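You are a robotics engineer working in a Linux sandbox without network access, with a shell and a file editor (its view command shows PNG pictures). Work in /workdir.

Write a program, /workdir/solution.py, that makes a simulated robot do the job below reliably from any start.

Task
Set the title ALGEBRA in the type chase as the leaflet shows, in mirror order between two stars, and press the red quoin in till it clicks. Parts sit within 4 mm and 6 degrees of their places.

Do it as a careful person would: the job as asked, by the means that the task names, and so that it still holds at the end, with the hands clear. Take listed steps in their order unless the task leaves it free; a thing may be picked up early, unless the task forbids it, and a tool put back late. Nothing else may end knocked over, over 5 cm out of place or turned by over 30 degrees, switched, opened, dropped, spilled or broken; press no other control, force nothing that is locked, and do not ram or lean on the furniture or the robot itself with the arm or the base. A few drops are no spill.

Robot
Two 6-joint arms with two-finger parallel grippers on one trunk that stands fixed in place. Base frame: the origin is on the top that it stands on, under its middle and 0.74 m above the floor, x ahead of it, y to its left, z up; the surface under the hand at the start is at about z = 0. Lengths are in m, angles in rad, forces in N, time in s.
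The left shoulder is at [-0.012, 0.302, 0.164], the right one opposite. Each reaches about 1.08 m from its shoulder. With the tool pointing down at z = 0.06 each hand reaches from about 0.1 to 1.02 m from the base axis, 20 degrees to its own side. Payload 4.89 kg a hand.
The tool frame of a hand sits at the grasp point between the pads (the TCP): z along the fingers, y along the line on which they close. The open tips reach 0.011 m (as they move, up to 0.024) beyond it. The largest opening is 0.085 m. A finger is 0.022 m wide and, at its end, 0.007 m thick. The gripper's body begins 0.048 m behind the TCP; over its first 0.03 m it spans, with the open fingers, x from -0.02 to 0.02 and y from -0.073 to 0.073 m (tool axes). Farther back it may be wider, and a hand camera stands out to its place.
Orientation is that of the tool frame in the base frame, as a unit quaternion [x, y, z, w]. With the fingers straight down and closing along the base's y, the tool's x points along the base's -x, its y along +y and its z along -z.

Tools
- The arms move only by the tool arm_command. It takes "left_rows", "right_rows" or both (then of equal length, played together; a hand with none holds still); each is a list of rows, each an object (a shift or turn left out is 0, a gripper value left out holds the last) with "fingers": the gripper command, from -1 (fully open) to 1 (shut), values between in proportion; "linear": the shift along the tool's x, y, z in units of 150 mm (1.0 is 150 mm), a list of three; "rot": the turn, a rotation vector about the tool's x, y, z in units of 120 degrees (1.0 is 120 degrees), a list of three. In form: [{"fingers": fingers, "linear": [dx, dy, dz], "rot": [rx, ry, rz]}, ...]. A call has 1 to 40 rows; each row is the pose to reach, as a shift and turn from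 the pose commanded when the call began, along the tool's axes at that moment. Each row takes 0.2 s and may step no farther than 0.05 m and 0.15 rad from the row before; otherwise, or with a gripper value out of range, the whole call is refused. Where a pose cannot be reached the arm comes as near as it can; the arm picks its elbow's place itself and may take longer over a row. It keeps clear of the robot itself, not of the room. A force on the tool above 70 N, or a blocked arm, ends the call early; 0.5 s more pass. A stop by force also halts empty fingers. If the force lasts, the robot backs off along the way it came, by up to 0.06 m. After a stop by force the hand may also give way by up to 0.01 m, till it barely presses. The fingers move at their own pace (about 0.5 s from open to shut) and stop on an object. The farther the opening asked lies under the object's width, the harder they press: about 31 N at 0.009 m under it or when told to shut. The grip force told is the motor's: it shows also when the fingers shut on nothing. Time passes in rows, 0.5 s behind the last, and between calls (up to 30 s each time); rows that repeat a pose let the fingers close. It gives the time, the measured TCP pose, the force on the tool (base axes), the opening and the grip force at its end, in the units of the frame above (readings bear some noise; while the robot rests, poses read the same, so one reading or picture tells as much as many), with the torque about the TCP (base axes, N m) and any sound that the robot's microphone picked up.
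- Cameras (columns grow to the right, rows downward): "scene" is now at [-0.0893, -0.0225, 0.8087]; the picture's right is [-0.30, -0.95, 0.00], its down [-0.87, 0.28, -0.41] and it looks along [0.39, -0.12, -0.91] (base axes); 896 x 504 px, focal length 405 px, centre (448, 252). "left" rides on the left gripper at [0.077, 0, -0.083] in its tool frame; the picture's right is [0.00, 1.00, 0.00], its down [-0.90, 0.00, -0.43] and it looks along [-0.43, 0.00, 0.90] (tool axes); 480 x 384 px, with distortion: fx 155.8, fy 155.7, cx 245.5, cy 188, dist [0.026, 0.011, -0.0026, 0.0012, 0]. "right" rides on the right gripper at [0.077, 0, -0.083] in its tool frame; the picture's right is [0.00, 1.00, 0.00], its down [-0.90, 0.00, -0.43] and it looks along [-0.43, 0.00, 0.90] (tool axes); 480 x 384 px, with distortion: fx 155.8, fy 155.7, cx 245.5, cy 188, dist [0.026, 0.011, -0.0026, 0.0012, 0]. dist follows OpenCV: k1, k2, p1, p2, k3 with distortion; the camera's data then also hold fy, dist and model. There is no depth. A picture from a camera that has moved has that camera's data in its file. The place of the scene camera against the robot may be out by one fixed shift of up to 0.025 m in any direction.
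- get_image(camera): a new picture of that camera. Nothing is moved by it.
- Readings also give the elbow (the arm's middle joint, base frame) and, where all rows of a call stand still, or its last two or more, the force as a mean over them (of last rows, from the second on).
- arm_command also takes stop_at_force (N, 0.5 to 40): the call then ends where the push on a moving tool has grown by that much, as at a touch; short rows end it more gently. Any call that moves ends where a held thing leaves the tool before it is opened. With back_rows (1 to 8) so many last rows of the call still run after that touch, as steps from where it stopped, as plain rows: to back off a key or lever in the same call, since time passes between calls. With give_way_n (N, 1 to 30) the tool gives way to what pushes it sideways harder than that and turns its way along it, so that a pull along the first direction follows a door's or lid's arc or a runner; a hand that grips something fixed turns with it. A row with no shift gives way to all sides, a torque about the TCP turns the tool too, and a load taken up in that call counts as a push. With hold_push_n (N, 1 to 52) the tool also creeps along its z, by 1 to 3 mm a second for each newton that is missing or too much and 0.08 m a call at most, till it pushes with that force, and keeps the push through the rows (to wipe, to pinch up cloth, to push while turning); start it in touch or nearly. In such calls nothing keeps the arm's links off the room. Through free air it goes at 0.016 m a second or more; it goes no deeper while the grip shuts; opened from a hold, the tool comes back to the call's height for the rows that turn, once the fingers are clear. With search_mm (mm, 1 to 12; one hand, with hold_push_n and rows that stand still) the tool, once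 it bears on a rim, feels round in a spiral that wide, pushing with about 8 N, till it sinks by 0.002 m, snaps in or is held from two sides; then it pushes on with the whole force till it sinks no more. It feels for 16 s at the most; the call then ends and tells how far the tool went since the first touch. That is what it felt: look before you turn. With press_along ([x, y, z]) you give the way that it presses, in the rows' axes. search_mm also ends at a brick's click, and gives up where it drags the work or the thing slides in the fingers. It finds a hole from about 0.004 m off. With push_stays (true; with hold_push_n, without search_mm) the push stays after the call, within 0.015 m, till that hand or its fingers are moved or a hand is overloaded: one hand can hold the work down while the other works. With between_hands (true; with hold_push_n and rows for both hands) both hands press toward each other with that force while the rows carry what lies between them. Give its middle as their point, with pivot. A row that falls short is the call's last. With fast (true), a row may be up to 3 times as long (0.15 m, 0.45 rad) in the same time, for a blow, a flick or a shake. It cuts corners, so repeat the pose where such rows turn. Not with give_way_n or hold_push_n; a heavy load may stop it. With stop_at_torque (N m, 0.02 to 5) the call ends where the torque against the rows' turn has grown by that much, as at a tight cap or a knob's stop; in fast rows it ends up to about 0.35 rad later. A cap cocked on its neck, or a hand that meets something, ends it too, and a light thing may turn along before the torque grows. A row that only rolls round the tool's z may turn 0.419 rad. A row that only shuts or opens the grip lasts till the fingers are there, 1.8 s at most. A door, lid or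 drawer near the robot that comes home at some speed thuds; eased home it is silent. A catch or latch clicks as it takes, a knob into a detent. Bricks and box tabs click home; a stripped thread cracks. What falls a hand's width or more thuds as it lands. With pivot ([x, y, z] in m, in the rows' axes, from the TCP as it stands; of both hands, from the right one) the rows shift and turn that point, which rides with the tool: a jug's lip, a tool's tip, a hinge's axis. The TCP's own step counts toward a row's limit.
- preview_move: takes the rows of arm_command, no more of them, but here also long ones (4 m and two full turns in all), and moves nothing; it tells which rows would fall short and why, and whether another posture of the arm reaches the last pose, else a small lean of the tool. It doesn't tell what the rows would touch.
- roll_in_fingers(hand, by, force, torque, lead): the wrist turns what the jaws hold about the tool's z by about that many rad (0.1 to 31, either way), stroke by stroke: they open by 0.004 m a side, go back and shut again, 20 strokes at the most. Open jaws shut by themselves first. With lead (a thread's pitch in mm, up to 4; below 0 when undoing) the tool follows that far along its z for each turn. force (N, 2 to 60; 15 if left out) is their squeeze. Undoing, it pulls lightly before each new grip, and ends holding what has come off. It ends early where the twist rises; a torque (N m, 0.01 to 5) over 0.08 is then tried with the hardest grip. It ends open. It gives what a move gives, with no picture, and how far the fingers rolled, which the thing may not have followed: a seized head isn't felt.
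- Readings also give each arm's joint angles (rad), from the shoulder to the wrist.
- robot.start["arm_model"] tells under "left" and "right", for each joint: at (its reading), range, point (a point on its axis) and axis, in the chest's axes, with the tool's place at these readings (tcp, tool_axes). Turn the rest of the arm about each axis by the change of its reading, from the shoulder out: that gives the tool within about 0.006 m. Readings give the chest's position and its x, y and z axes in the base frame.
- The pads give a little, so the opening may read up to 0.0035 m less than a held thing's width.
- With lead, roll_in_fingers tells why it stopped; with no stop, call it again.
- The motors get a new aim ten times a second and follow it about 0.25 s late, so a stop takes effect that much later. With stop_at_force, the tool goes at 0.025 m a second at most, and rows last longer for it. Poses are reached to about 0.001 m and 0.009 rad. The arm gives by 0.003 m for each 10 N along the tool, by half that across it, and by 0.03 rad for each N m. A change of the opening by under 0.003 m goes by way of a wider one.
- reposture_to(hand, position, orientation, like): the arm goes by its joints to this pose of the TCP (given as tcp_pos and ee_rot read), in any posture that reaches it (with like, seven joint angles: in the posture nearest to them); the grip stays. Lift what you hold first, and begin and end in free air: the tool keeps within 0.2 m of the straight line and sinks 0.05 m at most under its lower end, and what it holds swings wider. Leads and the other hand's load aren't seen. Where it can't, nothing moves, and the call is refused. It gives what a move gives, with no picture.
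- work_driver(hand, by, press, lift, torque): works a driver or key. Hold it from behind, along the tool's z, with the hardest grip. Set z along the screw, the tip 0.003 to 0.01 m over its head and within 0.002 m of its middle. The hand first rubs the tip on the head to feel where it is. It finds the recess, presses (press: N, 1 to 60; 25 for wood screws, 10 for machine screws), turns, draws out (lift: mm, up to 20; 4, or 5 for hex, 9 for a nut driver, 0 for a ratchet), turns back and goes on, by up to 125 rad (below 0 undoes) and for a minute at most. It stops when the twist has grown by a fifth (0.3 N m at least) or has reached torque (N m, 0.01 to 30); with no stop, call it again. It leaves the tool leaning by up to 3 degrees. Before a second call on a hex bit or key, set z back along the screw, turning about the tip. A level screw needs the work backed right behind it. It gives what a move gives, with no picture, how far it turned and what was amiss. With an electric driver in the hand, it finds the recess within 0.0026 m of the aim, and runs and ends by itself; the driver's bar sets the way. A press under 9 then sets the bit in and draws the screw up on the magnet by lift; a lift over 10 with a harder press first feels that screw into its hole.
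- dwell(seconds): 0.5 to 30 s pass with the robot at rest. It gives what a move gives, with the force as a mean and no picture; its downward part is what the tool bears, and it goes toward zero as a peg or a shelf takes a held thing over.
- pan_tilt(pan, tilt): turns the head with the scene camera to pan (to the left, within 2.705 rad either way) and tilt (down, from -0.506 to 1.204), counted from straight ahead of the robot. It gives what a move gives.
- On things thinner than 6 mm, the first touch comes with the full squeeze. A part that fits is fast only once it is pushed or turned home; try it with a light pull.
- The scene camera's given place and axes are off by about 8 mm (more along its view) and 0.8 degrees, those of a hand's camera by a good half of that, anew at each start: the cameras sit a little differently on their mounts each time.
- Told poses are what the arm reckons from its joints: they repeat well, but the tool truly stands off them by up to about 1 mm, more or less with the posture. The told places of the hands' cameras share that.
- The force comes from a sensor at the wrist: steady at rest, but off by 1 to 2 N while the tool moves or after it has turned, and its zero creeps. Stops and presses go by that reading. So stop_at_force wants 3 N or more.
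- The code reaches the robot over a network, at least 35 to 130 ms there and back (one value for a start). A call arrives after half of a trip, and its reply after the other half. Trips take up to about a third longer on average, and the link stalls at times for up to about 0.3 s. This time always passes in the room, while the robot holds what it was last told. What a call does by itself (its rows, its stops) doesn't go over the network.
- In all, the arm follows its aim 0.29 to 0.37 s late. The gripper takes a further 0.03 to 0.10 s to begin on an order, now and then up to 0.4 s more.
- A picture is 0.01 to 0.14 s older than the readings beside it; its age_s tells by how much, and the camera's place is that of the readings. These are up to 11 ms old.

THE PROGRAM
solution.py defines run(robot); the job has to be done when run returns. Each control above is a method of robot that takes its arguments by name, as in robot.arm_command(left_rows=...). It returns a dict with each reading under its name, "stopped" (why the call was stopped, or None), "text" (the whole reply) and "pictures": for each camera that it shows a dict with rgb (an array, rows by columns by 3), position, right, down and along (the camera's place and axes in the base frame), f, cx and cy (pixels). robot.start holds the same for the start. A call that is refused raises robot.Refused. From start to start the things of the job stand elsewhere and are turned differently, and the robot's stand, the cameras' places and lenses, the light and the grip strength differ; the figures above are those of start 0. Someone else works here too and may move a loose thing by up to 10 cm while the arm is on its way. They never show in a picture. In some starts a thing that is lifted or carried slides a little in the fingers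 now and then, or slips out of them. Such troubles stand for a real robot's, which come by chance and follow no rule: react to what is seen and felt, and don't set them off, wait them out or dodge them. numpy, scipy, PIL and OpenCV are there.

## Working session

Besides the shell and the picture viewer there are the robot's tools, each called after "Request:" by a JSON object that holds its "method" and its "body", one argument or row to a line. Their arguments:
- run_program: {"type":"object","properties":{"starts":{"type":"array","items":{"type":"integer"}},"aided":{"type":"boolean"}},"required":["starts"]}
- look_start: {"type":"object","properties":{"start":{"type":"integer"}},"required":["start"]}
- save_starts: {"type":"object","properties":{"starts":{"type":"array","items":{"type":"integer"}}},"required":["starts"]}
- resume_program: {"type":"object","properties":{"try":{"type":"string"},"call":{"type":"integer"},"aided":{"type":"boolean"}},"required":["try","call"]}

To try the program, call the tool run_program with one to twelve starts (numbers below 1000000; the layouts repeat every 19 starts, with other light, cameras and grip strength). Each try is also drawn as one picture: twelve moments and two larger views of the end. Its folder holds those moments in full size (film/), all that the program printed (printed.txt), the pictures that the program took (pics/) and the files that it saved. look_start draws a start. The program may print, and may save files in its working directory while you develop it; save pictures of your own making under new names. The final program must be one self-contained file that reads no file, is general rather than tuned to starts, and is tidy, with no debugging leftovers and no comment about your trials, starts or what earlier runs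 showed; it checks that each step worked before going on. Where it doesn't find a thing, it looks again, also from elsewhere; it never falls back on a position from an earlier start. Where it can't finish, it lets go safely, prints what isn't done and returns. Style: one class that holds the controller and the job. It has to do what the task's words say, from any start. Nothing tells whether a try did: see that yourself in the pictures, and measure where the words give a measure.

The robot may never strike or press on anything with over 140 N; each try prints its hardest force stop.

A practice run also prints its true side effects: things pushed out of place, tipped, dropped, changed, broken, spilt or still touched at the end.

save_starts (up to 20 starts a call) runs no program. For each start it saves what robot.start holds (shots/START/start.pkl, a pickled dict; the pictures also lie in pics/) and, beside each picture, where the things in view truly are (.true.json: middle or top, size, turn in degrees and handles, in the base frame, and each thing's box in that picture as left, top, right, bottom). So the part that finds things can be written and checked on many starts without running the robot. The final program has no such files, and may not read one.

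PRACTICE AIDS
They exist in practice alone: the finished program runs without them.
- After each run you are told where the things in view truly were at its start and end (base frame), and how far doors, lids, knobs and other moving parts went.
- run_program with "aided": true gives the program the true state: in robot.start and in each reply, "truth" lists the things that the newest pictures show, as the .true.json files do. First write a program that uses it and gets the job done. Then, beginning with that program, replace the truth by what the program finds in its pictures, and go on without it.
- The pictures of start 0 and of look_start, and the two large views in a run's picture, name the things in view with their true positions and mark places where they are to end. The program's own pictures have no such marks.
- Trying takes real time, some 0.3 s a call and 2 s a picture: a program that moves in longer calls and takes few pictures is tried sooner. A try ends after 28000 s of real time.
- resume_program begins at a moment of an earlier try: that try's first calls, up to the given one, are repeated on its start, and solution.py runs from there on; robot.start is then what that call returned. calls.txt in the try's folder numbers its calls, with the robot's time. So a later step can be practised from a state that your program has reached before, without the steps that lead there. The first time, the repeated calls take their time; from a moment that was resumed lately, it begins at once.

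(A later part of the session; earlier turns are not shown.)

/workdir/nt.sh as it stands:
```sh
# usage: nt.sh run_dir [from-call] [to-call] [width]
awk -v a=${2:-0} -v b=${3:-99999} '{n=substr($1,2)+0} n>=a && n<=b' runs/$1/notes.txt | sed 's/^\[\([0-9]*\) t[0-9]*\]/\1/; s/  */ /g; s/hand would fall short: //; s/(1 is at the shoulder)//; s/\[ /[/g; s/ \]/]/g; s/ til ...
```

```bash
cd /workdir; for r in 015_start4 015_start5 015_start10; do echo == $r; sh nt.sh $r 0 999 150 | grep -E "LOST|STOPPED|SETBACK|no room|no grip|preview|side |enter [^0]|enter 0 [^0]|enter 0 0\.|sits . False|press|put at"; done
```

```text
== 015_start4
160 put at [-0.12 -0.02 0.]
225 side 84.55 B 0.93 [-0.22 0.96 4.73]
226 preview left [148.73 134.61 179.25 0.77 0.72 -0.6] left row 11 (row 11: the arm would meet the robot's body; short by 0.028 m and 0.0 rad; no clea
232 no grip [1.59 0.51 1.38] stopped in row 7 (left hand): the force on the tool changed by as much as was asked; the commanded pose now lies on the r
233 SETBACK 1
269 side 83.29 B 0.91 [0.5 -0.17 4.74]
275 no grip [0.9 0.41 1.48] stopped in row 6 (left hand): the force on the tool changed by as much as was asked; the commanded pose now lies on the ro
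276 SETBACK 2
312 side 84.40 B 0.92 [-0.1 -0.29 4.72]
313 preview left [147.62 134.71 179.25 0.76 0.73 -0.61] left row 11 (row 11: the arm would meet the robot's body; short by 0.03 m and 0.0 rad; no clea
324 put at [0.66 -0.34 -0.02]
332 SETBACK 3
367 side 45.44 L 0.45 [5.02 -4.7 1.54]
370 side 225.44 L 0.54 [4.09 0.11 -0.05]
373 side 135.44 G 0.51 [5.18 -2.61 5.87]
377 side 315.44 B 0.88 [0.57 1.57 4.7]
388 put at [-0.05 0.52 -0.56]
442 put at [0.47 -0.24 0.01]
== 015_start5
151 enter 0 0.60 [-0.44 0.62] 29.43 [1.2, 0.4, 0.2] [-0.01, 0.0, 0.02]
154 enter 0 -0.60 [-0.43 -0.38] 29.58 [0.7, -1.0, 1.2] [0.17, 0.04, -0.02]
157 enter 0 1.20 [0.1 1.35] 19.98 [1.0, 0.0, 0.9] [0.06, 0.08, 0.01]
175 enter 0 0.60 [0.27 0.94] 22.70 [-0.2, 0.7, 1.2] [0.02, -0.1, 0.04]
182 SETBACK 1
266 LOST E [299. -400.1 77.7] 0.00
266 STOPPED stopped in row 6 (right hand): the held thing left the tool; the commanded pose is now the measured one
266 SETBACK 1
305 LOST E [309.5 -405.7 78.] 0.00
305 SETBACK 2
341 side 92.45 L 0.87 [0.22 -0.01 4.71]
351 put at [0.34 -0.19 1.32]
363 side 77.31 L 0.41 [-6.3 4.49 3.18]
366 side 257.31 E 0.90 [-0.87 -1.08 0.01]
376 put at [-0.27 0.09 -0.23]
398 enter 0 0.60 [0.58 1.1] 19.80 [0.4, 0.0, 0.2] [0.06, 0.02, 0.04]
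451 enter 1.50 0 [1.77 0.19] 29.70 [0.5, 0.8, -0.4] [-0.12, 0.06, 0.0]
454 enter 1.50 0.60 [1.87 0.48] 19.90 [-0.1, -0.1, 0.6] [-0.01, -0.02, 0.01]
== 015_start10
157 SETBACK 1
160 put at [-0.13 0.3 -0.02]
269 no grip [0.19 -0.11 -0.5] None
270 SETBACK 1
317 enter 1.50 0 [2.34 -0.53] 19.78 [0.4, 0.5, 0.4] [-0.03, 0.11, 0.0]
333 put at [-0.32 -0.24 -0.19]
374 side 78.47 A 0.82 [-0.01 0.5 4.67]
384 put at [1.06 0.64 -1.66]
423 put at [-0.24 -0.09 -0.]
450 enter 0 0.60 [-0.37 1.07] 30.07 [0.2, 0.2, 1.4] [0.01, -0.02, 0.0]
453 enter 0 -0.60 [-0.18 -0.97] 19.97 [-0.5, -0.6, 1.3] [0.12, -0.08, 0.0]
471 enter 1.50 0 [1.59 -0.7] 20.30 [-0.5, 0.2, -2.5] [0.02, -0.05, 0.02]
```

```bash
cd /workdir && ls && wc -l core.py dev.py && sed -n 1,420p core.py
```

```text
avg.pkl
cal.pkl
core.py
core_v1.py
data.py
dev.py
ds.py
ed.py
fake.py
feat.pkl
geo.py
gl.pkl
lib_ex.py
mk.sh
mont.py
nt.sh
o1
o2
o3
o4
per.py
pics
pv.py
r.pkl
rp.py
runs
shots
solution.py
start0
t1.py
t10.py
t11.py
t12.py
t13.py
t14.py
t15.py
t16.py
t17.py
t18.py
t19.py
t2.py
t20.py
t21.py
t22.py
t23.py
t3.py
t4.py
t5.py
t6.py
t7.py
t8.py
t9.py
v
 1233 core.py
   45 dev.py
 1278 total
"""Set ALGEBRA between two stars in the type chase and press the quoin home.

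Lengths are in mm and angles in rad. A pose is (position, rotation matrix) and a frame is
(x, y, angle). In the frames of the board and the chase, u runs to the robot's right and v away
from it. A part is a box on a level surface; an upright sort has x along its width and y towards
the top of its letter, and a lying one whose face has been found has x out of that face.
"""
from copy import deepcopy
from functools import cache
from itertools import islice, product
from types import SimpleNamespace

import cv2
import numpy as np
from numpy.lib.stride_tricks import sliding_window_view
from scipy.ndimage import map_coordinates
from scipy.optimize import least_squares
from scipy.spatial.transform import Rotation

STAR, QUOIN = "*", "Q"
LINE = "*ARBEGLA*Q"  # from the robot's left to its right, as on the leaflet
SPARES = "FP"
BODY, SORT_HEIGHT, QUOIN_HEIGHT, QUOIN_HEAD = 21.1, 23.0, 34.0, 16.0
WIDTH = {STAR: 12.4, "A": 18.0, "R": 17.0, "B": 16.4, "E": 15.5, "G": 19.2, "L": 14.3,
         "F": 14.0, "P": 15.0, QUOIN: 13.9}
FALLEN_SIZES = [(23, BODY, 13), (23, BODY, 16), (23, BODY, 19), (23, 13, BODY), (23, 17, BODY),
                (BODY, 13, 23), (BODY, 17, 23)]
# The mirrored letters as they show on the faces: outlines and holes in tenths of a mm.
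GLYPHS = {
    STAR: ["0,53 10,24 37,37 24,10 53,0 24,-10 37,-37 10,-24 0,-53 -10,-24 -37,-37 -24,-10 -53,0 "
           "-24,10 -37,37 -10,24"],
    "A": ["-18,85 -64,-58 -79,-73 -79,-85 -14,-85 -12,-74 -24,-62 -14,-31 34,-31 46,-62 32,-72 "
          "33,-85 79,-85 79,-73 66,-62 18,85", "10,40 29,-10 -8,-10"],
    "R": ["73,85 -8,85 -32,77 -46,65 -52,48 -52,23 -30,-15 -56,-62 -73,-73 -73,-84 -26,-84 12,-17 "
          "22,-19 22,-62 6,-72 6,-84 73,-84 73,-74 58,-63 58,64 73,74",
          "22,66 22,5 -4,7 -16,30 -12,55 4,66"],
    "B": ["70,85 -22,85 -44,76 -59,58 -60,34 -46,8 -64,-8 -72,-32 -68,-54 -48,-79 -20,-86 71,-86 "
          "71,-74 54,-63 54,63 70,74", "14,-6 14,-66 -16,-64 -28,-50 -26,-18 -12,-6",
          "13,66 13,14 -8,18 -18,34 -16,56 -2,66"],
    "E": ["-57,85 -57,39 -43,41 -34,65 10,65 10,14 -14,12 -26,28 -37,28 -37,-26 -26,-26 -16,-10 "
          "10,-10 10,-66 -42,-64 -52,-35 -67,-35 -63,-85 67,-85 67,-74 50,-62 50,62 67,74 67,85"],
    "G": ["-64,76 -64,34 -51,34 -40,61 4,66 20,60 36,38 40,-14 28,-50 14,-62 -26,-65 -28,-26 "
          "-11,-17 -11,-6 -85,-6 -85,-16 -70,-30 -68,-72 -38,-84 16,-86 40,-78 64,-62 84,-26 86,8 "
          "80,36 62,62 40,78 8,86 -26,84"],
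    "L": ["-7,85 -7,74 10,63 10,-66 -37,-64 -49,-32 -64,-32 -60,-85 63,-85 63,-75 46,-61 46,62 "
          "63,74 63,85"],
    "F": ["-61,85 -61,38 -47,40 -38,65 6,65 6,8 -14,6 -26,24 -37,24 -37,-33 -25,-33 -13,-16 6,-16 "
          "6,-62 -15,-74 -15,-85 62,-85 62,-74 45,-61 45,62 62,74 62,85"],
    "P": ["64,85 -15,85 -48,73 -63,48 -64,22 -58,4 -34,-17 8,-22 8,-64 -14,-72 -14,-84 63,-84 "
          "63,-74 47,-61 47,63 64,74", "8,66 8,-1 -15,3 -24,29 -20,55 -4,66"],
}

# Rectangles (u from, u to, v from, v to) of the chase and the board, and heights over the table.
CHASE, SLOT = (-101.5, 101.5, -39.7, 39.7), (-79.6, 79.6, -10.9, 10.9)
LABEL, RED_MARK = (-45.4, 45.4, -33.8, -20.1), (83.7, 96.4, -11.4, 11.4)
BOARD, TRAYS = (-340, 340, -150, 150), [(-315, -135, -82, 62), (135, 315, -82, 62)]
LEAFLET, WORK_AREA = (-330, 330, 163, 400), (-450, 450, -200, 158)
ROOM = (-685, 750, -600, 385)  # the arms stay within it, clear of the walls
BOARD_Z, TRAY_Z, RIM_Z, SLOT_Z, CHASE_Z = 12, 16, 22, 20, 30
CLEAR_Z = 62  # nothing on the board reaches this high

SIDE = {"left": 1, "right": -1}
SHOULDER_Z, UPPER_ARM, FOREARM, WRIST_LINK, ARM_OFFSET = 164, 425, 392, 100, 134
TIP, FINGER_WIDTH, WRIST = 24, 22, 242  # WRIST is how far the wrist lies behind the TCP
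CAMERA = np.array([77.0, 0.0, -83.0])
OPEN, SHUT = 35, 0
HOVER = 44  # the hand takes a last look at a part from this far behind its grip
DOWN = np.diag([-1.0, 1.0, -1.0])
UP = np.array([0.0, 0.0, 1.0])

FACE_STEP, FACE_HALF, FACE_TURNS = 0.8, 16, np.arange(30) * np.pi / 15
CORNERS = np.array(list(product((-1, 1), repeat=3)))
EDGES = np.array([(i, j) for i in range(8) for j in range(i) if CORNERS[i] @ CORNERS[j] == 1])
NORMALS = np.vstack([np.eye(3), -np.eye(3)])
EDGE_FACES = (CORNERS[EDGES].mean(1) @ NORMALS.T > 0.9).astype(int)


def wrap(angle, period=2 * np.pi):
    return (angle + period / 2) % period - period / 2


def rotation(vector):
    return Rotation.from_rotvec(vector).as_matrix()


def yawed(angle):
    return rotation([0, 0, angle])


def pitched(angle):
    return rotation([0, angle, 0])


def heading(angle):
    return np.array([np.cos(angle), np.sin(angle), 0.0])


def level(angle):
    """The two axes of a level plane that is turned by the angle."""
    return yawed(angle).T[:2]


def grid(rows, columns):
    return np.stack(np.meshgrid(rows, columns, indexing="ij"), -1)


def at_height(xy, z):
    return np.concatenate([xy, np.full(xy.shape[:-1] + (1,), float(z))], -1)


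def to_world(frame, uv, z):
    return at_height(np.asarray(uv) @ yawed(frame[2])[:2, :2].T + frame[:2], z)


def to_frame(frame, points):
    return (points[..., :2] - frame[:2]) @ yawed(frame[2])[:2, :2]


def inside(uv, rectangle, margin=0):
    u0, u1, v0, v1 = rectangle
    u, v = uv[..., 0], uv[..., 1]
    return (u > u0 - margin) & (u < u1 + margin) & (v > v0 - margin) & (v < v1 + margin)


def blur(image, sigma):
    return cv2.GaussianBlur(image, (0, 0), sigma)


def project(view, points):
    """The pixels at which points show in a view."""
    q = (points - view.position) @ view.axes.T
    x, y = np.moveaxis(q[..., :2] / np.maximum(q[..., 2:], 1e-3), -1, 0)
    k1, k2, p1, p2, k3 = view.distortion
    r = np.minimum(x * x + y * y, 5)
    gain = 1 + r * (k1 + r * (k2 + r * k3))
    bent = [x * gain + 2 * p1 * x * y + p2 * (r + 2 * x * x),
            y * gain + 2 * p2 * x * y + p1 * (r + 2 * y * y)]
    return np.stack(bent, -1) * view.focal + view.centre


def sample(image, pixels, order=1):
    return map_coordinates(image, [pixels[..., 1], pixels[..., 0]], order=order, mode="nearest")


def shade(view):
    return np.log(view.rgb[..., :2].mean(-1, dtype=float) + 25)


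def remounted(view, mount):
    """The view with its camera shifted and turned on its mount."""
    return SimpleNamespace(**{**vars(view), "position": view.position + mount[:3] @ view.axes,
                              "axes": rotation(mount[3:]).T @ view.axes})


def visible(view, points):
    """Which points lie in the picture and are not hidden by the camera's own fingers."""
    pixels = project(view, points)
    seen = ((pixels > 3) & (pixels < 2 * view.centre - 12)).all(-1)
    seen &= (points - view.position) @ view.axes[2] > 0
    if view.tool is None:
        return seen
    tcp, axes = view.tool
    eye, rays = (view.position - tcp) @ axes, (points - view.position) @ axes
    share = (eye[0] - FINGER_WIDTH / 2 - 2) / np.maximum(-rays[..., 0], 1e-6)
    y, z = np.moveaxis(eye[1:] + share[..., None] * rays[..., 1:], -1, 0)
    between = (abs(y) < view.gap / 2 - 3) & (z > -20)
    return seen & ((share > 1) | (z > view.reach + 3) | between)


def without_shading(values, basis, noise=0.0):
    values = values - basis @ (basis.T @ values)
    return values / np.sqrt(values @ values + len(values) * noise ** 2)


def face_model(kind):
    """Turned templates of a face for searching, and a fine one for fitting."""
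    image = np.zeros((401, 401), np.float32)
    outlines = [np.array([p.split(",") for p in line.split()], np.int32) for line in GLYPHS[kind]]
    cv2.fillPoly(image, [outline + 200 for outline in outlines], 1)
    half = (WIDTH[kind] / 2 - 0.8, BODY / 2 - 1.0)
    steps = np.arange(-FACE_HALF, FACE_HALF + 1) * FACE_STEP
    xy = np.array([grid(steps, steps).reshape(-1, 2) @ yawed(a)[:2, :2] for a in FACE_TURNS])
    masks = (abs(xy) < half).all(-1).astype(np.float32)
    turned = sample(blur(image, 7), 10 * xy + 200)
    turned = masks * (turned - (turned * masks).sum(1, keepdims=True) / masks.sum(1, keepdims=True))
    turned /= np.linalg.norm(turned, axis=1, keepdims=True)
    xy = grid(*[np.arange(-18, 19) * 0.6] * 2).reshape(-1, 2)
    xy = xy[(abs(xy) < half).all(-1)]
    powers = [xy[:, 0] ** i * xy[:, 1] ** j for i in range(3) for j in range(3 - i)]
    basis = np.linalg.qr(np.array(powers).T)[0]
    fine = without_shading(sample(blur(image, 5.5), 10 * xy + 200), basis)
    return SimpleNamespace(turned=turned.T, masks=masks.T, xy=xy, basis=basis, fine=fine)


def box_scores(view, image, boxes):
    """How well boxes (x, y, yaw, three sizes, base) enclose what is bright in the image."""
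    cos, sin, half = np.cos(boxes[:, 2:3]), np.sin(boxes[:, 2:3]), boxes[:, 3:6] / 2
    middle = np.c_[boxes[:, :2], boxes[:, 6] + half[:, 2]]
    x, y, z = np.moveaxis(CORNERS * half[:, None], -1, 0)
    corners = project(view, middle[:, None] + np.stack([cos * x - sin * y, sin * x + cos * y, z], -1))
    x, y, z = np.hsplit(view.position - middle, 3)
    facing = np.c_[cos * x + sin * y, cos * y - sin * x, z] @ NORMALS.T > np.tile(half, 2)
    faces_seen = facing @ EDGE_FACES.T
    start, end = corners[:, EDGES[:, 0]], corners[:, EDGES[:, 1]]
    length = np.linalg.norm(end - start, axis=-1) + 1e-6
    out = (end - start)[..., ::-1] * [1, -1] / length[..., None]
    out *= np.sign((out * (start - corners.mean(1, keepdims=True))).sum(-1, keepdims=True))
    on = start[:, :, None] + (end - start)[:, :, None] * np.linspace(0.1, 0.9, 5)[:, None]
    step = sample(image, on - out[:, :, None]) - sample(image, on + out[:, :, None])
    step = np.tanh(step / 0.08).mean(-1)
    gain = length * np.where(faces_seen == 1, step, 0.5 * abs(step) * (faces_seen == 2))
    return gain.sum(1) / (length * (faces_seen == 1)).sum(1).mean()


def fit_box(views, xy, shapes, reach, red=False):
    """The brass or red box near xy, of one of the shapes (three sizes, base): (score, box)."""
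    images = []
    for view in views:
        r, g, b = np.moveaxis(blur(view.rgb, 0.7), -1, 0)
        images.append((r - g) / (r + g + 60) if red else (1.5 * g - 0.5 * r - b) / (g + b + 100))

    def scores(boxes):
        return np.mean([box_scores(v, image, boxes) for v, image in zip(views, images)], 0)

    shifts = np.arange(-reach, reach + 0.1, 2.0)
    boxes = np.array([(xy[0] + x, xy[1] + y, turn * np.pi / 12, *shape)
                      for x, y, turn, shape in product(shifts, shifts, range(12), shapes)])
    random = np.random.default_rng(0)
    for spread in (1, 0.5, 0.25, 0.12):
        boxes = np.repeat(boxes[np.argsort(-scores(boxes))[:12]], 40, 0)
        boxes[1:, :3] += random.normal(size=(len(boxes) - 1, 3)) * [1, 1, 0.12] * spread
    final = scores(boxes)
    return final.max(), boxes[final.argmax()]


def match_plan(picture_at, plan, half, around, reach, turns, step):
    """The frame in which a plan (rectangles with their tones) best fits a picture from above."""
    uv = grid(np.arange(-half[0], half[0] + 1, step), np.arange(-half[1], half[1] + 1, step))
    drawing = np.zeros(uv.shape[:2], np.float32)
    for rectangle, tone in plan:
        drawing[inside(uv, rectangle)] = tone
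    uv = grid(*[np.arange(-h - reach, h + reach + 1, step) for h in half])
    best = (-1, None)
    for turn in turns:
        frame = np.r_[around[:2], turn]
        picture = picture_at(to_world(frame, uv, 0)[..., :2]).astype(np.float32)
        _, score, _, (j, i) = cv2.minMaxLoc(cv2.matchTemplate(picture, drawing, cv2.TM_CCOEFF_NORMED))
        if score > best[0]:
            best = (score, np.r_[to_world(frame, np.array([i, j]) * step - reach, 0)[:2], turn])
    return best


def chase_edges(view, frame, reach):
    """Rays to the edges of the chase's top, label and red mark, with the u or v they should hit."""
    r, g, _ = np.moveaxis(np.log(blur(view.rgb, 0.5) + 40), -1, 0)
    eye, offsets, rows = to_frame(frame, view.position), np.arange(-reach, reach + 0.01, 0.1), []
    for shape, (rectangle, image) in enumerate(((CHASE, -r - g), (LABEL, r + g), (RED_MARK, 2 * (r - g)))):
        for side, place in enumerate(rectangle):
            axis, out = side // 2, side % 2 * 2 - 1
            if rectangle is CHASE and out * (eye[axis] - place) > 0:
                continue
            low, high = rectangle[2 - 2 * axis:4 - 2 * axis]
            uv = grid(np.linspace(low + 2, high - 2, max(5, int((high - low) / 4))), place + out * offsets)
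            points = to_world(frame, uv if axis else uv[..., ::-1], CHASE_Z)
            profile = sample(image, project(view, points), order=3)
            drop = profile[:, :-8] - profile[:, 8:]
            best = drop.argmax(1)
            good = (best > 0) & (best < drop.shape[1] - 1) & (drop.max(1) > 0.16)
            for i in np.flatnonzero(good & visible(view, points).all(1)):
                ray = view.axes @ (points[i, best[i] + 4] - view.position)
                rows.append([*ray, axis, place, out, shape])
    return np.array(rows).reshape(-1, 7)


def edge_errors(view, edges, frame, swell):
    """How far the edges miss the chase in this frame; blur swells each shape a little."""
    rays = edges[:, :3] @ view.axes
    uv = to_frame(frame, view.position + rays * (CHASE_Z - view.position[2]) / rays[:, 2:])
    across = np.where(edges[:, 3] > 0, uv[:, 1], uv[:, 0])
    return across - edges[:, 4] - edges[:, 5] * swell[edges[:, 6].astype(int)]


@cache
def hand_spheres(gap):
    """The hand as spheres (x, y, z, radius) in its tool frame."""
    fingers = [(x, side * (gap / 2 + y), z, 0) for x, y, z, side in
               product(np.linspace(-11, 11, 5), (0, 3.5, 7), (TIP, 12, 0, -12), (-1, 1))]
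    knuckles = [(x, side * (gap / 2 + y), z, 12) for x, (y, z), side in
                product((-8, 8), ((8, -26), (16, -42)), (-1, 1))]
    palm = [(0, y, -68, 22) for y in (-52, -26, 0, 26, 52)]
    wrist = [(0, 0, -120, 45), (0, 0, -170, 45), (0, 0, -WRIST, 65)]
    return np.array(fingers + knuckles + palm + wrist + [(*CAMERA, 20), (50, 0, -95, 18)])


def backed(pose, by):
    """The pose drawn back along the fingers."""
    return pose[0] - by * pose[1][:, 2], pose[1]


def make_part(kind, frame, size, base, upright):
    return SimpleNamespace(kind=kind, frame=np.array(frame, float), size=np.array(size, float),
                           base=base, upright=upright, faced=False, views=[])


def shows_face(part):
    return part.upright and part.kind != QUOIN


def middle_of(part):
    return np.r_[part.frame[:2], part.base + part.size[2] / 2]


def top_of(part):
    return np.r_[part.frame[:2], part.base + part.size[2]]


class Typesetter:
    def __init__(self, robot):
        self.robot, self.state = robot, robot.start
        chest = 1000 * np.array(robot.start["chest position"])
        self.base = {hand: (chest + 1000 * np.array(robot.start["arm_model"][hand]["point"][0]))[:2]
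                     for hand in SIDE}
        self.hand = "left"  # the hand at work; the other one is parked
        self.mount = {hand: np.zeros(6) for hand in SIDE}
        self.white = {}
        self.faces = {kind: face_model(kind) for kind in GLYPHS}
        self.chase = self.board = self.load = None
        self.loose, self.seated, self.blanks = [], [], []
        self.setbacks = 0  # since the line last grew; each one varies the next attempt
        self.clicked = False

    def note(self, *words):
        pass

    # ---- The arms and the room

    def pose(self, hand=None):
        hand = hand or self.hand
        return (1000 * np.array(self.state[hand + "_tcp_pos"]),
                Rotation.from_quat(self.state[hand + "_ee_rot"]).as_matrix())

    def gap(self):
        return 1000 * self.state[self.hand + "_finger_gap"]

    def arm_plane(self, hand, wrist):
        """The bearing of the plane in which the arm bends, and the wrist's reach along it."""
        x, y = wrist[:2] - self.base[hand]
        reach = np.sqrt(max(x * x + y * y - ARM_OFFSET ** 2, 1))
        return np.arctan2(y, x) + SIDE[hand] * np.arctan2(ARM_OFFSET, reach), reach

    def posture(self, hand, pose):
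        """The wrist's position, and the pitch, tilt and roll of its three joints."""
        wrist = pose[0] - WRIST * pose[1][:, 2]
        turn = yawed(-self.arm_plane(hand, wrist)[0]) @ pose[1] @ DOWN
        return np.r_[wrist, Rotation.from_matrix(turn).as_euler("YXZ")]

    def pose_of(self, hand, posture):
        turn = Rotation.from_euler("YXZ", posture[3:]).as_matrix()
        axes = yawed(self.arm_plane(hand, posture)[0]) @ turn @ DOWN
        return posture[:3] + WRIST * axes[:, 2], axes

    def spheres(self, hand, pose):
        """The middles and radii of spheres round the elbow (two), the wrist (three) and the hand."""
        posture = self.posture(hand, pose)
        bearing, reach = self.arm_plane(hand, posture)
        joint = np.array([reach, 0, posture[2] - SHOULDER_Z]) - WRIST_LINK * pitched(posture[3])[:, 0]
        span = np.linalg.norm(joint)
        cosine = (UPPER_ARM ** 2 + span ** 2 - FOREARM ** 2) / (2 * UPPER_ARM * span)
        elbow = pitched(-np.arccos(np.clip(cosine, -1, 1))) @ joint * UPPER_ARM / span
        inward = np.array([0, -SIDE[hand] * ARM_OFFSET, 0])
        arm = np.array([elbow, elbow + inward, (elbow + 2 * joint) / 3, joint, joint + inward])
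        arm = arm @ yawed(bearing).T + np.r_[self.base[hand], SHOULDER_Z]
        tool = hand_spheres(OPEN)
        return np.vstack([arm, pose[0] + tool[:, :3] @ pose[1].T]), np.r_[70, 70, 45, 54, 54, tool[:, 3]]

    def is_cramped(self, hand, pose, margin):
        """Whether the arm is folded so far that the hand nears its shoulder or the elbow a wall."""
        points, radii = self.spheres(hand, pose)
        bearing = self.arm_plane(hand, self.posture(hand, pose))[0]
        x, y, z = ((points[3:] - np.r_[self.base[hand], SHOULDER_Z]) @ yawed(bearing)).T
        shoulder = np.linalg.norm([x, y + SIDE[hand] * np.clip(-SIDE[hand] * y, 0, 143), z], axis=0)
        column = np.linalg.norm([x, y, np.maximum(z - 23, 0)], axis=0)
        if (np.minimum(shoulder, column) - radii[3:]).min() < 81 + margin:
            return True
        return self.board is not None and not inside(to_frame(self.board, points[:2]), ROOM, -70 - margin).all()

    def suits_arm(self, hand, pose):
        """Whether the arm can take this pose within its joints' ranges, clear of itself and the room."""
        posture = self.posture(hand, pose)
        other = self.base["right" if hand == "left" else "left"]
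        if not (150 < self.arm_plane(hand, posture)[1] < 820 and abs(posture[5]) < 2.9
                and min(np.linalg.norm(point[:2] - other) for point in (pose[0], posture)) > 270):
            return False
        points, radii = (values[2:5] for values in self.spheres(hand, pose))
        return (inside(to_frame(self.board, np.vstack([points, posture[:3]])), ROOM, -65).all()
                and (points[:, 2] - radii > np.maximum(self.surface(points, radii), CLEAR_Z)).all()
                and not self.is_cramped(hand, pose, 10))

    def surface(self, points, margin=0):
        """The height of the table, board, trays, leaflet and chase within margin of the points."""
        z = np.zeros(points.shape[:-1])
        if self.board is not None:
            uv = to_frame(self.board, points)
            z = np.where(inside(uv, BOARD, margin), BOARD_Z, z)
            for tray in TRAYS:
                z = np.where(inside(uv, tray, margin), RIM_Z, z)
                z = np.where(inside(uv, tray, -5 - margin), TRAY_Z, z)
            slope = np.minimum(15 + 2 * (uv[..., 1] + margin - LEAFLET[2]), 275)
            z = np.where(inside(uv, LEAFLET, margin), slope, z)
        if self.chase is not None:
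            uv = to_frame(self.chase, points)
            z = np.where(inside(uv, CHASE, margin), np.maximum(z, CHASE_Z), z)
            z = np.where(inside(uv, SLOT, -margin), SLOT_Z, z)
        return z

    def skyline(self, points, margin, but=None):
        """Like surface, with the parts that stand on it."""
        z = self.surface(points, margin)
        for part in self.loose + self.seated:
            if part is not but:
```

```bash
cd /workdir && sed -n 420,830p core.py
```

```text
            if part is not but:
                x, y = part.size[:2] / 2
                near = inside(to_frame(part.frame, points), (-x, x, -y, y), margin)
                z = np.where(near, np.maximum(z, top_of(part)[2]), z)
        return z

    def headroom(self, pose, gap, but=None, margin=2.5):
        """How far the hand could sink from this pose before it meets something."""
        spheres = hand_spheres(round(gap))
        points, radii = pose[0] + spheres[:, :3] @ pose[1].T, spheres[:, 3]
        return (points[:, 2] - radii - self.skyline(points, radii + margin, but)).min()

    def lifted(self, pose):
        """The pose, raised till the arm, the hand and its load pass over everything."""
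        points, radii = self.spheres(self.hand, pose)
        if self.load:
            corners = self.load.middle + CORNERS * self.load.part.size / 2 @ self.load.axes.T
            points, radii = np.vstack([points, pose[0] + corners @ pose[1].T]), np.r_[radii, np.zeros(8)]
        floor = np.maximum(self.surface(points, radii + 5), CLEAR_Z)
        return pose[0] + max(0, (floor + radii - points[:, 2]).max()) * UP, pose[1]

    def cleared(self, pose, margin):
        """The lifted pose, moved out from the arm's base as far as is needed."""
        pose = self.lifted(pose)
        for _ in range(25):
            if not self.is_cramped(self.hand, pose, margin):
                break
            pose = pose[0] + 8 * heading(self.arm_plane(self.hand, self.posture(self.hand, pose))[0]), pose[1]
        return self.lifted(pose)

    # ---- Moving

    def between(self, start, end, step, turn):
        """Poses after start up to end; the hand turns the way round that the wrist can follow."""
        a, b = (self.posture(self.hand, pose) for pose in (start, end))
        count = 1 + int(np.linalg.norm((b - a)[3:]))
        while True:
            poses = [self.pose_of(self.hand, posture) for posture in np.linspace(a, b, count + 1)]
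            excess = max(max(np.linalg.norm(p[0] - q[0]) / step, np.linalg.norm(p[1] - q[1]) / 1.41 / turn)
                         for p, q in zip(poses, poses[1:]))
            if excess <= 1:
                return poses[1:]
            count = int(count * excess) + 1

    def way_to(self, goal):
        """Up, across without folding the arm too far, and down to the goal."""
        start = self.pose()
        first, last = self.cleared(start, 8), self.cleared(goal, 8)
        way = [first] * 2 if np.linalg.norm(first[0] - start[0]) > 5 else []
        way += [self.cleared(pose, 25) for pose in self.between(first, last, 85, 0.36)[:-1]] + [last]
        return way + [last, goal] * bool(np.linalg.norm(last[0] - goal[0]) > 0)

    @staticmethod
    def rows(start, poses):
        """Rows that lead from start through as many of the poses as one call can take."""
        rows = []
        for position, axes in poses[:40]:
            turn = Rotation.from_matrix(start[1].T @ axes).as_rotvec()
            if np.linalg.norm(turn) > 2.75:
                break
            rows.append({"linear": list((position - start[0]) @ start[1] / 150),
                         "rot": list(turn / np.radians(120))})
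        return rows

    def command(self, rows, **options):
        """Play the rows. False if the hand was stopped or fell short."""
        self.state = self.robot.arm_command(**{self.hand + "_rows": rows}, **options)
        text = self.state["text"]
        if self.load and self.load.part.kind == QUOIN and "snap" in text:
            self.clicked = True
        if self.load and (self.gap() < self.load.width / 2 or "left the tool" in text):
            self.note("LOST", self.load.part.kind, self.pose()[0], self.gap())
            self.load = None
        if not options and (self.state["stopped"] or "out of reach" in text):
            self.note("STOPPED", (self.state["stopped"] or text[max(0,text.find('out of reach')-40):])[:150])
        return not self.state["stopped"] and "out of reach" not in text

    def follow(self, way, gap=None, step=48, **options):
        """Move through the poses. False if the hand was stopped or fell short."""
        poses = [self.pose()]
        for goal in way:
            poses += self.between(poses[-1], goal, step, 0.13)
        poses += poses[-1:] * 2
        while len(poses) > 1:
            rows = self.rows(poses[0], poses[1:])
            if gap is not None:
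                rows[0]["fingers"] = 1 - 2 * gap / 85
            if not self.command(rows, **options):
                return False
            poses = poses[len(rows):]
        return True

    def set_fingers(self, gap):
        self.command([{"fingers": 1 - 2 * gap / 85}])

    def rise(self, by):
        position, axes = self.pose()
        return self.follow([(position + by * UP, axes)], step=20)

    def withdraw(self):
        """Lift the hand a little and draw it back along its fingers."""
        position, axes = self.pose()
        raised = (position + 8 * UP, axes)
        self.follow([raised, backed(raised, 36)], step=18)

    def lower(self, pose, force):
        """Move gently towards the pose till something is touched. True if nothing was."""
        return self.follow([pose], step=5, stop_at_force=force)

    def travel(self, goal):
        return self.follow(self.way_to(goal), gap=None if self.load else OPEN)

    def can_reach(self, first, *then):
        rows = self.rows(self.pose(), self.way_to(first) + list(then))
        text = self.robot.preview_move(**{self.hand + "_rows": rows})["text"]
        if "short" in text:
            self.note("preview", self.hand, self.posture(self.hand, first), text[:130])
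        return "short" not in text

    def park(self):
        goal = (np.array([450, 450 * SIDE[self.hand], 350]), DOWN)
        return self.travel(goal) or (self.rise(60) and self.travel(goal))

    def use(self, hand):
        if hand != self.hand:
            self.park()
            self.hand = hand

    def hands_for(self, y):
        """Both hands, the better one for work this far to the left first."""
        return sorted(SIDE, key=lambda hand: -SIDE[hand] * y - 100 * (hand == self.hand))

    # ---- Seeing

    def look(self, camera=None):
        camera = camera or self.hand
        picture = self.robot.get_image(camera=camera)["pictures"][camera]
        rgb = picture["rgb"].astype(np.float32)
        white = self.white.get(camera, np.percentile(rgb, 90, axis=(0, 1)))
        view = SimpleNamespace(
            rgb=rgb * np.float32(200 / white), white=white, position=1000 * np.array(picture["position"]),
            axes=np.array([picture["right"], picture["down"], picture["along"]]),
            focal=np.array([picture["f"], picture.get("fy", picture["f"])]),
            centre=np.array([picture["cx"], picture["cy"]]), distortion=picture.get("dist", [0] * 5),
            tool=self.pose(camera) if camera in SIDE else None,
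            gap=0 if self.load else self.gap(), reach=TIP + 24 * bool(self.load))
        return remounted(view, self.mount.get(camera, np.zeros(6)))

    def look_at(self, target, bearings, out=60, up=125):
        """A view of the target from one of the bearings, or None if no hand can get there."""
        leans = [np.zeros(3)] + [lean * heading(k * np.pi / 4) for lean in (0.35, 0.7) for k in range(8)]
        tools = [(rotation(lean) @ yawed(k * np.pi / 8) @ DOWN, np.linalg.norm(lean))
                 for lean in leans for k in range(16)]
        options = []
        for bearing, (tool, lean) in product(bearings, tools):
            offset = out * heading(bearing) + up * UP
            x, y, z = -offset @ tool
            if -0.25 * z < -x < 0.45 * z and abs(y) < 0.9 * z:
                options += [((target + scale * offset - tool @ CAMERA, tool), 200 * lean + 900 * scale)
                            for scale in (1, 1.25, 1.55)]
        for hand in self.hands_for(target[1]):
            position, axes = self.pose(hand)
            options.sort(key=lambda o: o[1] + np.linalg.norm(o[0][0] - position) / 2
                         + 30 * np.linalg.norm(o[0][1] - axes))
            poses = (pose for pose, _ in options if self.hand_is_high(pose) and self.suits_arm(hand, pose))
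            for pose in islice(poses, 10):
                self.use(hand)
                if self.can_reach(pose) and self.travel(pose):
                    return self.look()
        return None

    def hand_is_high(self, pose):
        """Whether the open hand is clear of the leaflet and of any part, known or not."""
        tips = pose[0][2] + TIP * pose[1][2, 2] - abs(pose[1][2, :2]) @ (FINGER_WIDTH / 2, OPEN / 2 + 7)
        return tips > CLEAR_Z and self.headroom(pose, OPEN) > 10

    def read_face(self, views, origin, plane, reach, kinds=GLYPHS, period=None):
        """The face that best fits the plane near the origin: its score, kind, middle and turn.

        With a period, only turns near its multiples are tried.
        """
        shades = [shade(view) for view in views]
        counts, side = (np.ones(2) * reach / FACE_STEP).astype(int), 2 * FACE_HALF + 1
        patch = grid(*[np.arange(-count - FACE_HALF, count + FACE_HALF + 1) * FACE_STEP for count in counts])
        shifts = patch[FACE_HALF:-FACE_HALF, FACE_HALF:-FACE_HALF].reshape(-1, 2)
        windows = []
        for view, image in zip(views, shades):
            values = sample(image, project(view, origin + patch @ plane)).astype(np.float32)
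            windows.append(sliding_window_view(values - values.mean(), (side, side)).reshape(-1, side * side))
        turns = np.flatnonzero(abs(wrap(FACE_TURNS, period or 0.1)) < 0.22)
        guesses = []
        for kind in kinds:
            face, area = self.faces[kind], self.faces[kind].masks.sum(0)
            scores = sum(w @ face.turned / np.sqrt(abs(w * w @ face.masks - (w @ face.masks) ** 2 / area)
                                                   + 0.003 * area) for w in windows)
            for turn in turns[np.argsort(-scores.max(0)[turns])[:4]]:
                at = scores[:, turn].argmax()
                guesses.append((scores[at, turn], kind, (*shifts[at], FACE_TURNS[turn])))

        def fit(kind, guess):
            face, play = self.faces[kind], np.array([1.5, 1.5, 0.2])

            def errors(frame):
                points = origin + to_world(frame, face.xy, 0)[:, :2] @ plane
                return np.concatenate([
                    without_shading(sample(image, project(view, points)), face.basis, 0.07) - face.fine
                    for view, image in zip(views, shades)])

            result = least_squares(errors, guess, bounds=(guess - play, guess + play), x_scale=play,
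                                   ftol=1e-3, max_nfev=12)
            score = 1 + result.fun @ np.tile(face.fine, len(views)) / len(views)
            return SimpleNamespace(score=score, kind=kind, frame=result.x, turn=result.x[2],
                                   middle=origin + result.x[:2] @ plane)

        fits = [fit(kind, guess) for _, kind, guess in sorted(guesses, reverse=True)[:12]]
        best = max(fits, key=lambda found: found.score)
        if best.kind == STAR and period is None:
            fits += [fit(STAR, best.frame + [0, 0, eighth * np.pi / 4]) for eighth in (1, 2, 3)]
        return max(fits, key=lambda found: found.score)

    def match_chase(self, view, around, reach, turns, step):
        return match_plan(lambda xy: sample(view.rgb[..., 0], project(view, at_height(xy, CHASE_Z))),
                          [(CHASE, -1), (LABEL, 0)], (124, 62), around, reach, turns, step)

    def find_chase(self):
        """Find the chase roughly with the head camera; for now the board is taken to lie round it."""
        self.park()
        for pan in (0, 0.3, -0.3):
            self.state = self.robot.pan_tilt(pan=pan, tilt=1.15)
            score, frame = self.match_chase(self.look("scene"), (300, 0), 240,
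                                            np.radians(np.arange(-180, 1, 3)), 2)
            self.note("find chase", score, frame)
            if score > 0.5:
                self.chase, self.board = frame, np.r_[to_world(frame, (0, 20), 0)[:2], frame[2]]
                return True
        return False

    def fit_chase(self, views, edges, free_mount):
        """Fit the chase's frame, and the camera's mount too if asked, to its edges in the views."""
        start = np.r_[self.chase, np.zeros(9)]
        scale = np.r_[1, 1, 0.005, 1, 1, 1, 1, 1, 1, 0.005, 0.005, 0.005]
        weight = np.r_[0.02, 0.02, 0.2, 1, 1, 1, np.full(6, 0.01 if free_mount else 100)]
        x = start
        for reach in (4, 2.5, 1.5):
            edges = edges or [chase_edges(remounted(view, x[6:]), x[:3], reach) for view in views]

            def errors(x):
                misses = [edge_errors(remounted(view, x[6:]), found, x[:3], x[3:6])
                          for view, found in zip(views, edges)]
                return np.concatenate(misses + [(x - start) / scale * weight])

            result = least_squares(errors, x, x_scale=scale, loss="cauchy", f_scale=reach / 6)
            x, edges = result.x, None
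        return x, int((abs(result.fun[:-12]) < 0.4).sum()), len(result.fun) - 12

    def calibrate(self):
        """Find how the working hand's camera sits on its mount, from views all round the chase."""
        side, views = SIDE[self.hand], []
        self.mount[self.hand] = np.zeros(6)
        for u, v, z, yaw, tilt in ((0, 40, 170, 0, 0), (0, 65, 90, 0, 0), (60 * side, 60, 95, -0.7 * side, 0.35),
                                   (35, 0, 90, -np.pi / 2, 0), (-35, 0, 90, -np.pi / 2, 0),
                                   (0, 30, 95, 0, -0.45), (-35, 0, 90, np.pi / 2, 0), (35, 0, 90, np.pi / 2, 0)):
            pose = (to_world(self.chase, (u, v), z),
                    yawed(self.chase[2] + np.pi / 2 + yaw) @ pitched(tilt) @ DOWN)
            if self.suits_arm(self.hand, pose) and self.travel(self.lifted(pose)):
                views.append(self.look())
        if len(views) < 5:
            return False
        turns = self.chase[2] + np.radians(np.arange(-4, 5))
        frames = [self.match_chase(view, self.chase, 40, turns, 1)[1] for view in views]
        self.chase = np.median(frames, 0)
        x, good, count = self.fit_chase(views, [chase_edges(*pair, 4) for pair in zip(views, frames)], True)
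        self.note("calibrate", self.hand, x[:3], x[6:9], good, count)
        if good < max(200, 0.7 * count):
            return False
        self.chase, self.mount[self.hand] = x[:3], x[6:]
        self.white[self.hand] = np.median([view.white for view in views], 0)
        return True

    def track_chase(self, view):
        """Correct the chase's frame from one close view. False if it is no longer there."""
        x, good, count = self.fit_chase([view], None, False)
        self.note("track", self.hand, (x[:3] - self.chase) * [1, 1, 57.3], x[3:6], good, count)
        if good < max(12, 0.5 * count):
            return False
        self.move_chase(x[:3])
        return True

    def move_chase(self, frame):
        for part in self.seated:
            part.frame = np.r_[to_world(frame, to_frame(self.chase, part.frame), 0)[:2], frame[2]]
        self.chase = frame

    def overview(self):
        """Views of the whole work area from above."""
        shift, views = (0, 30, -30)[self.setbacks % 3], []
        for hand in self.hands_for(0):
            self.use(hand)
            for u, v in ((50, 130), (150, 0), (250, 60), (340, 120)):
                position = to_world(self.board, (-SIDE[hand] * (u + shift), v - shift), 200)
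                for tilt in (0, 0.3, 0.55):
                    pose = self.lifted((position, pitched(tilt) @ DOWN))
                    if self.suits_arm(hand, pose) and self.can_reach(pose) and self.travel(pose):
                        views.append(self.look())
                        break
        return views

    def fused(self, views, points, measure):
        """The median over the views of what measure makes of their pictures of these points."""
        layers = []
        for view in views:
            pixels = project(view, points).astype(np.float32)
            rgb = cv2.remap(view.rgb, pixels, None, cv2.INTER_LINEAR, borderMode=cv2.BORDER_REPLICATE)
            good = visible(view, points) & (np.linalg.norm(points - view.position, axis=-1) < 420)
            layers.append(np.ma.array(measure(rgb), mask=~good))
        return np.ma.median(np.ma.array(layers), 0).filled(0).astype(np.float32)

    def mosaic(self, views, z, measure):
        """A picture from above of the plane at this height, as a function of x and y."""
        xy = grid(np.arange(-100, 700, 2.0), np.arange(-600, 600, 2.0))
        image = self.fused(views, at_height(xy, z), measure)
        image[image == 0] = np.median(image)
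        return lambda points: sample(image, (points - xy[0, 0])[..., ::-1] / 2)

    def find_board(self, views):
        picture = self.mosaic(views, BOARD_Z, lambda rgb: rgb[..., 2] / (rgb[..., 0] + 20))
        score, frame = match_plan(picture, [(BOARD, 1)] + [(tray, 0) for tray in TRAYS], (360, 162),
                                  self.board, 120, self.board[2] + np.radians(np.arange(-6, 6.1, 0.25)), 1.5)
        self.note("board", score, frame)
        if score > 0.5:
            self.board = frame
        return score > 0.5

    def refind_chase(self, views):
        """Follow the chase if it has been moved."""
        picture = self.mosaic(views, CHASE_Z, lambda rgb: rgb[..., 0])
        score, frame = match_plan(picture, [(CHASE, -1), (LABEL, 0)], (124, 62), self.chase, 120,
                                  self.chase[2] + np.radians(np.arange(-45, 46)), 1.5)
        self.note("refind", score, (frame - self.chase) * [1, 1, 57.3])
        if score > 0.5 and np.linalg.norm((frame - self.chase) * [1, 1, 100]) > 3:
            self.move_chase(frame)

    def sightings(self, views):
        """Places where something small, yellow, red or patterned stands out, and how clearly."""
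        disc = cv2.getStructuringElement(cv2.MORPH_ELLIPSE, (21, 21))

        def bumps(image):
            return cv2.morphologyEx(blur(image, 0.7), cv2.MORPH_TOPHAT, disc)

        def salience(rgb):
            r, g, b = np.moveaxis(np.log(rgb + 40), -1, 0)
            yellow = bumps(rgb[..., 1] - rgb[..., 2]) / (blur(rgb[..., 1], 5) + 60) + bumps(g - b) / 2
            return blur(yellow + bumps(r - g) + 0.3 * bumps(-b) + 2 * abs(g - blur(g, 1.5)), 2)

        uv = grid(np.arange(-500, 500, 2.0), np.arange(-250, 220, 2.0))
        points = to_world(self.board, uv, 20)
        score = self.fused(views, points, salience)
        score -= np.maximum(*[cv2.morphologyEx(score, cv2.MORPH_OPEN, np.ones(line))
                              for line in ((1, 29), (29, 1))]) * 0.8
        score = blur(score, 1.5)
        peaks = (score >= cv2.dilate(score, np.ones((13, 13)))) & (score > 0.13) & inside(uv, WORK_AREA)
        peaks &= ~inside(to_frame(self.chase, points), RED_MARK, 5)
        score[inside(to_frame(self.chase, points), LABEL, 8)] = 0.13
        for base in self.base.values():
            peaks &= np.linalg.norm(points[..., :2] - base, axis=-1) > 90
        order = np.argsort(-score[peaks])
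        self.note("sightings", " ".join("%d,%d:%d" % tuple(r) for r in np.c_[points[peaks][order, :2], 100 * score[peaks][order]]))
        return list(zip(points[peaks][order, :2], score[peaks][order]))

    def supports(self, xy):
        """The heights on which something near xy may rest."""
        heights = set(self.surface(xy + grid((-8, 0, 8), (-8, 0, 8))).ravel())
        if SLOT_Z in heights:
            heights.add(CHASE_Z)
        return [z for z in heights if z != RIM_Z and z <= CHASE_Z] or [0]

    def identify(self, views, xy):
        """The part that the views show near xy, or None."""
        bases = self.supports(xy)
        face = max((self.read_face(views, np.r_[xy, z + SORT_HEIGHT], level(0), 13) for z in bases),
                   key=lambda found: found.score)
        self.note("face", xy, face.kind, face.score, face.middle, np.degrees(face.turn))
        if face.score > 0.7:
            return make_part(face.kind, np.r_[face.middle[:2], face.turn], (WIDTH[face.kind], BODY, SORT_HEIGHT),
                             face.middle[2] - SORT_HEIGHT, True)
        stem = QUOIN_HEIGHT - QUOIN_HEAD
        red, head = fit_box(views, xy, [(WIDTH[QUOIN], BODY, QUOIN_HEAD, z + stem) for z in bases], 12, True)
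        brass, box = fit_box(views, xy, [(*size, z) for size in FALLEN_SIZES for z in bases], 10)
        self.note("boxes", red, head, brass, box)
        if red > max(0.55, brass):
            return make_part(QUOIN, head[:3], (WIDTH[QUOIN], BODY, QUOIN_HEIGHT), head[6] - stem, True)
        if brass > 0.38:
            return make_part(None, box[:3], box[3:6], box[6], False)
        return None

    def inspect(self, xy):
        """Look closely at a place from two sides and list the part that is there."""
        target = np.r_[xy, max(self.supports(xy)) + 15]
        bearings, views = np.arange(8) * np.pi / 4 + 0.3 * self.setbacks, []
        for _ in range(2):
            view = self.look_at(target, bearings)
            if view:
                views.append(view)
                x, y, _ = view.position - target
                bearings = bearings[abs(wrap(bearings - np.arctan2(y, x))) > 1.3]
        part = self.identify(views, xy) if views else None
        if part is None or self.known_at(part.frame[:2], 10):
            return None
        part.views = views
        self.loose.append(part)
        return part
```

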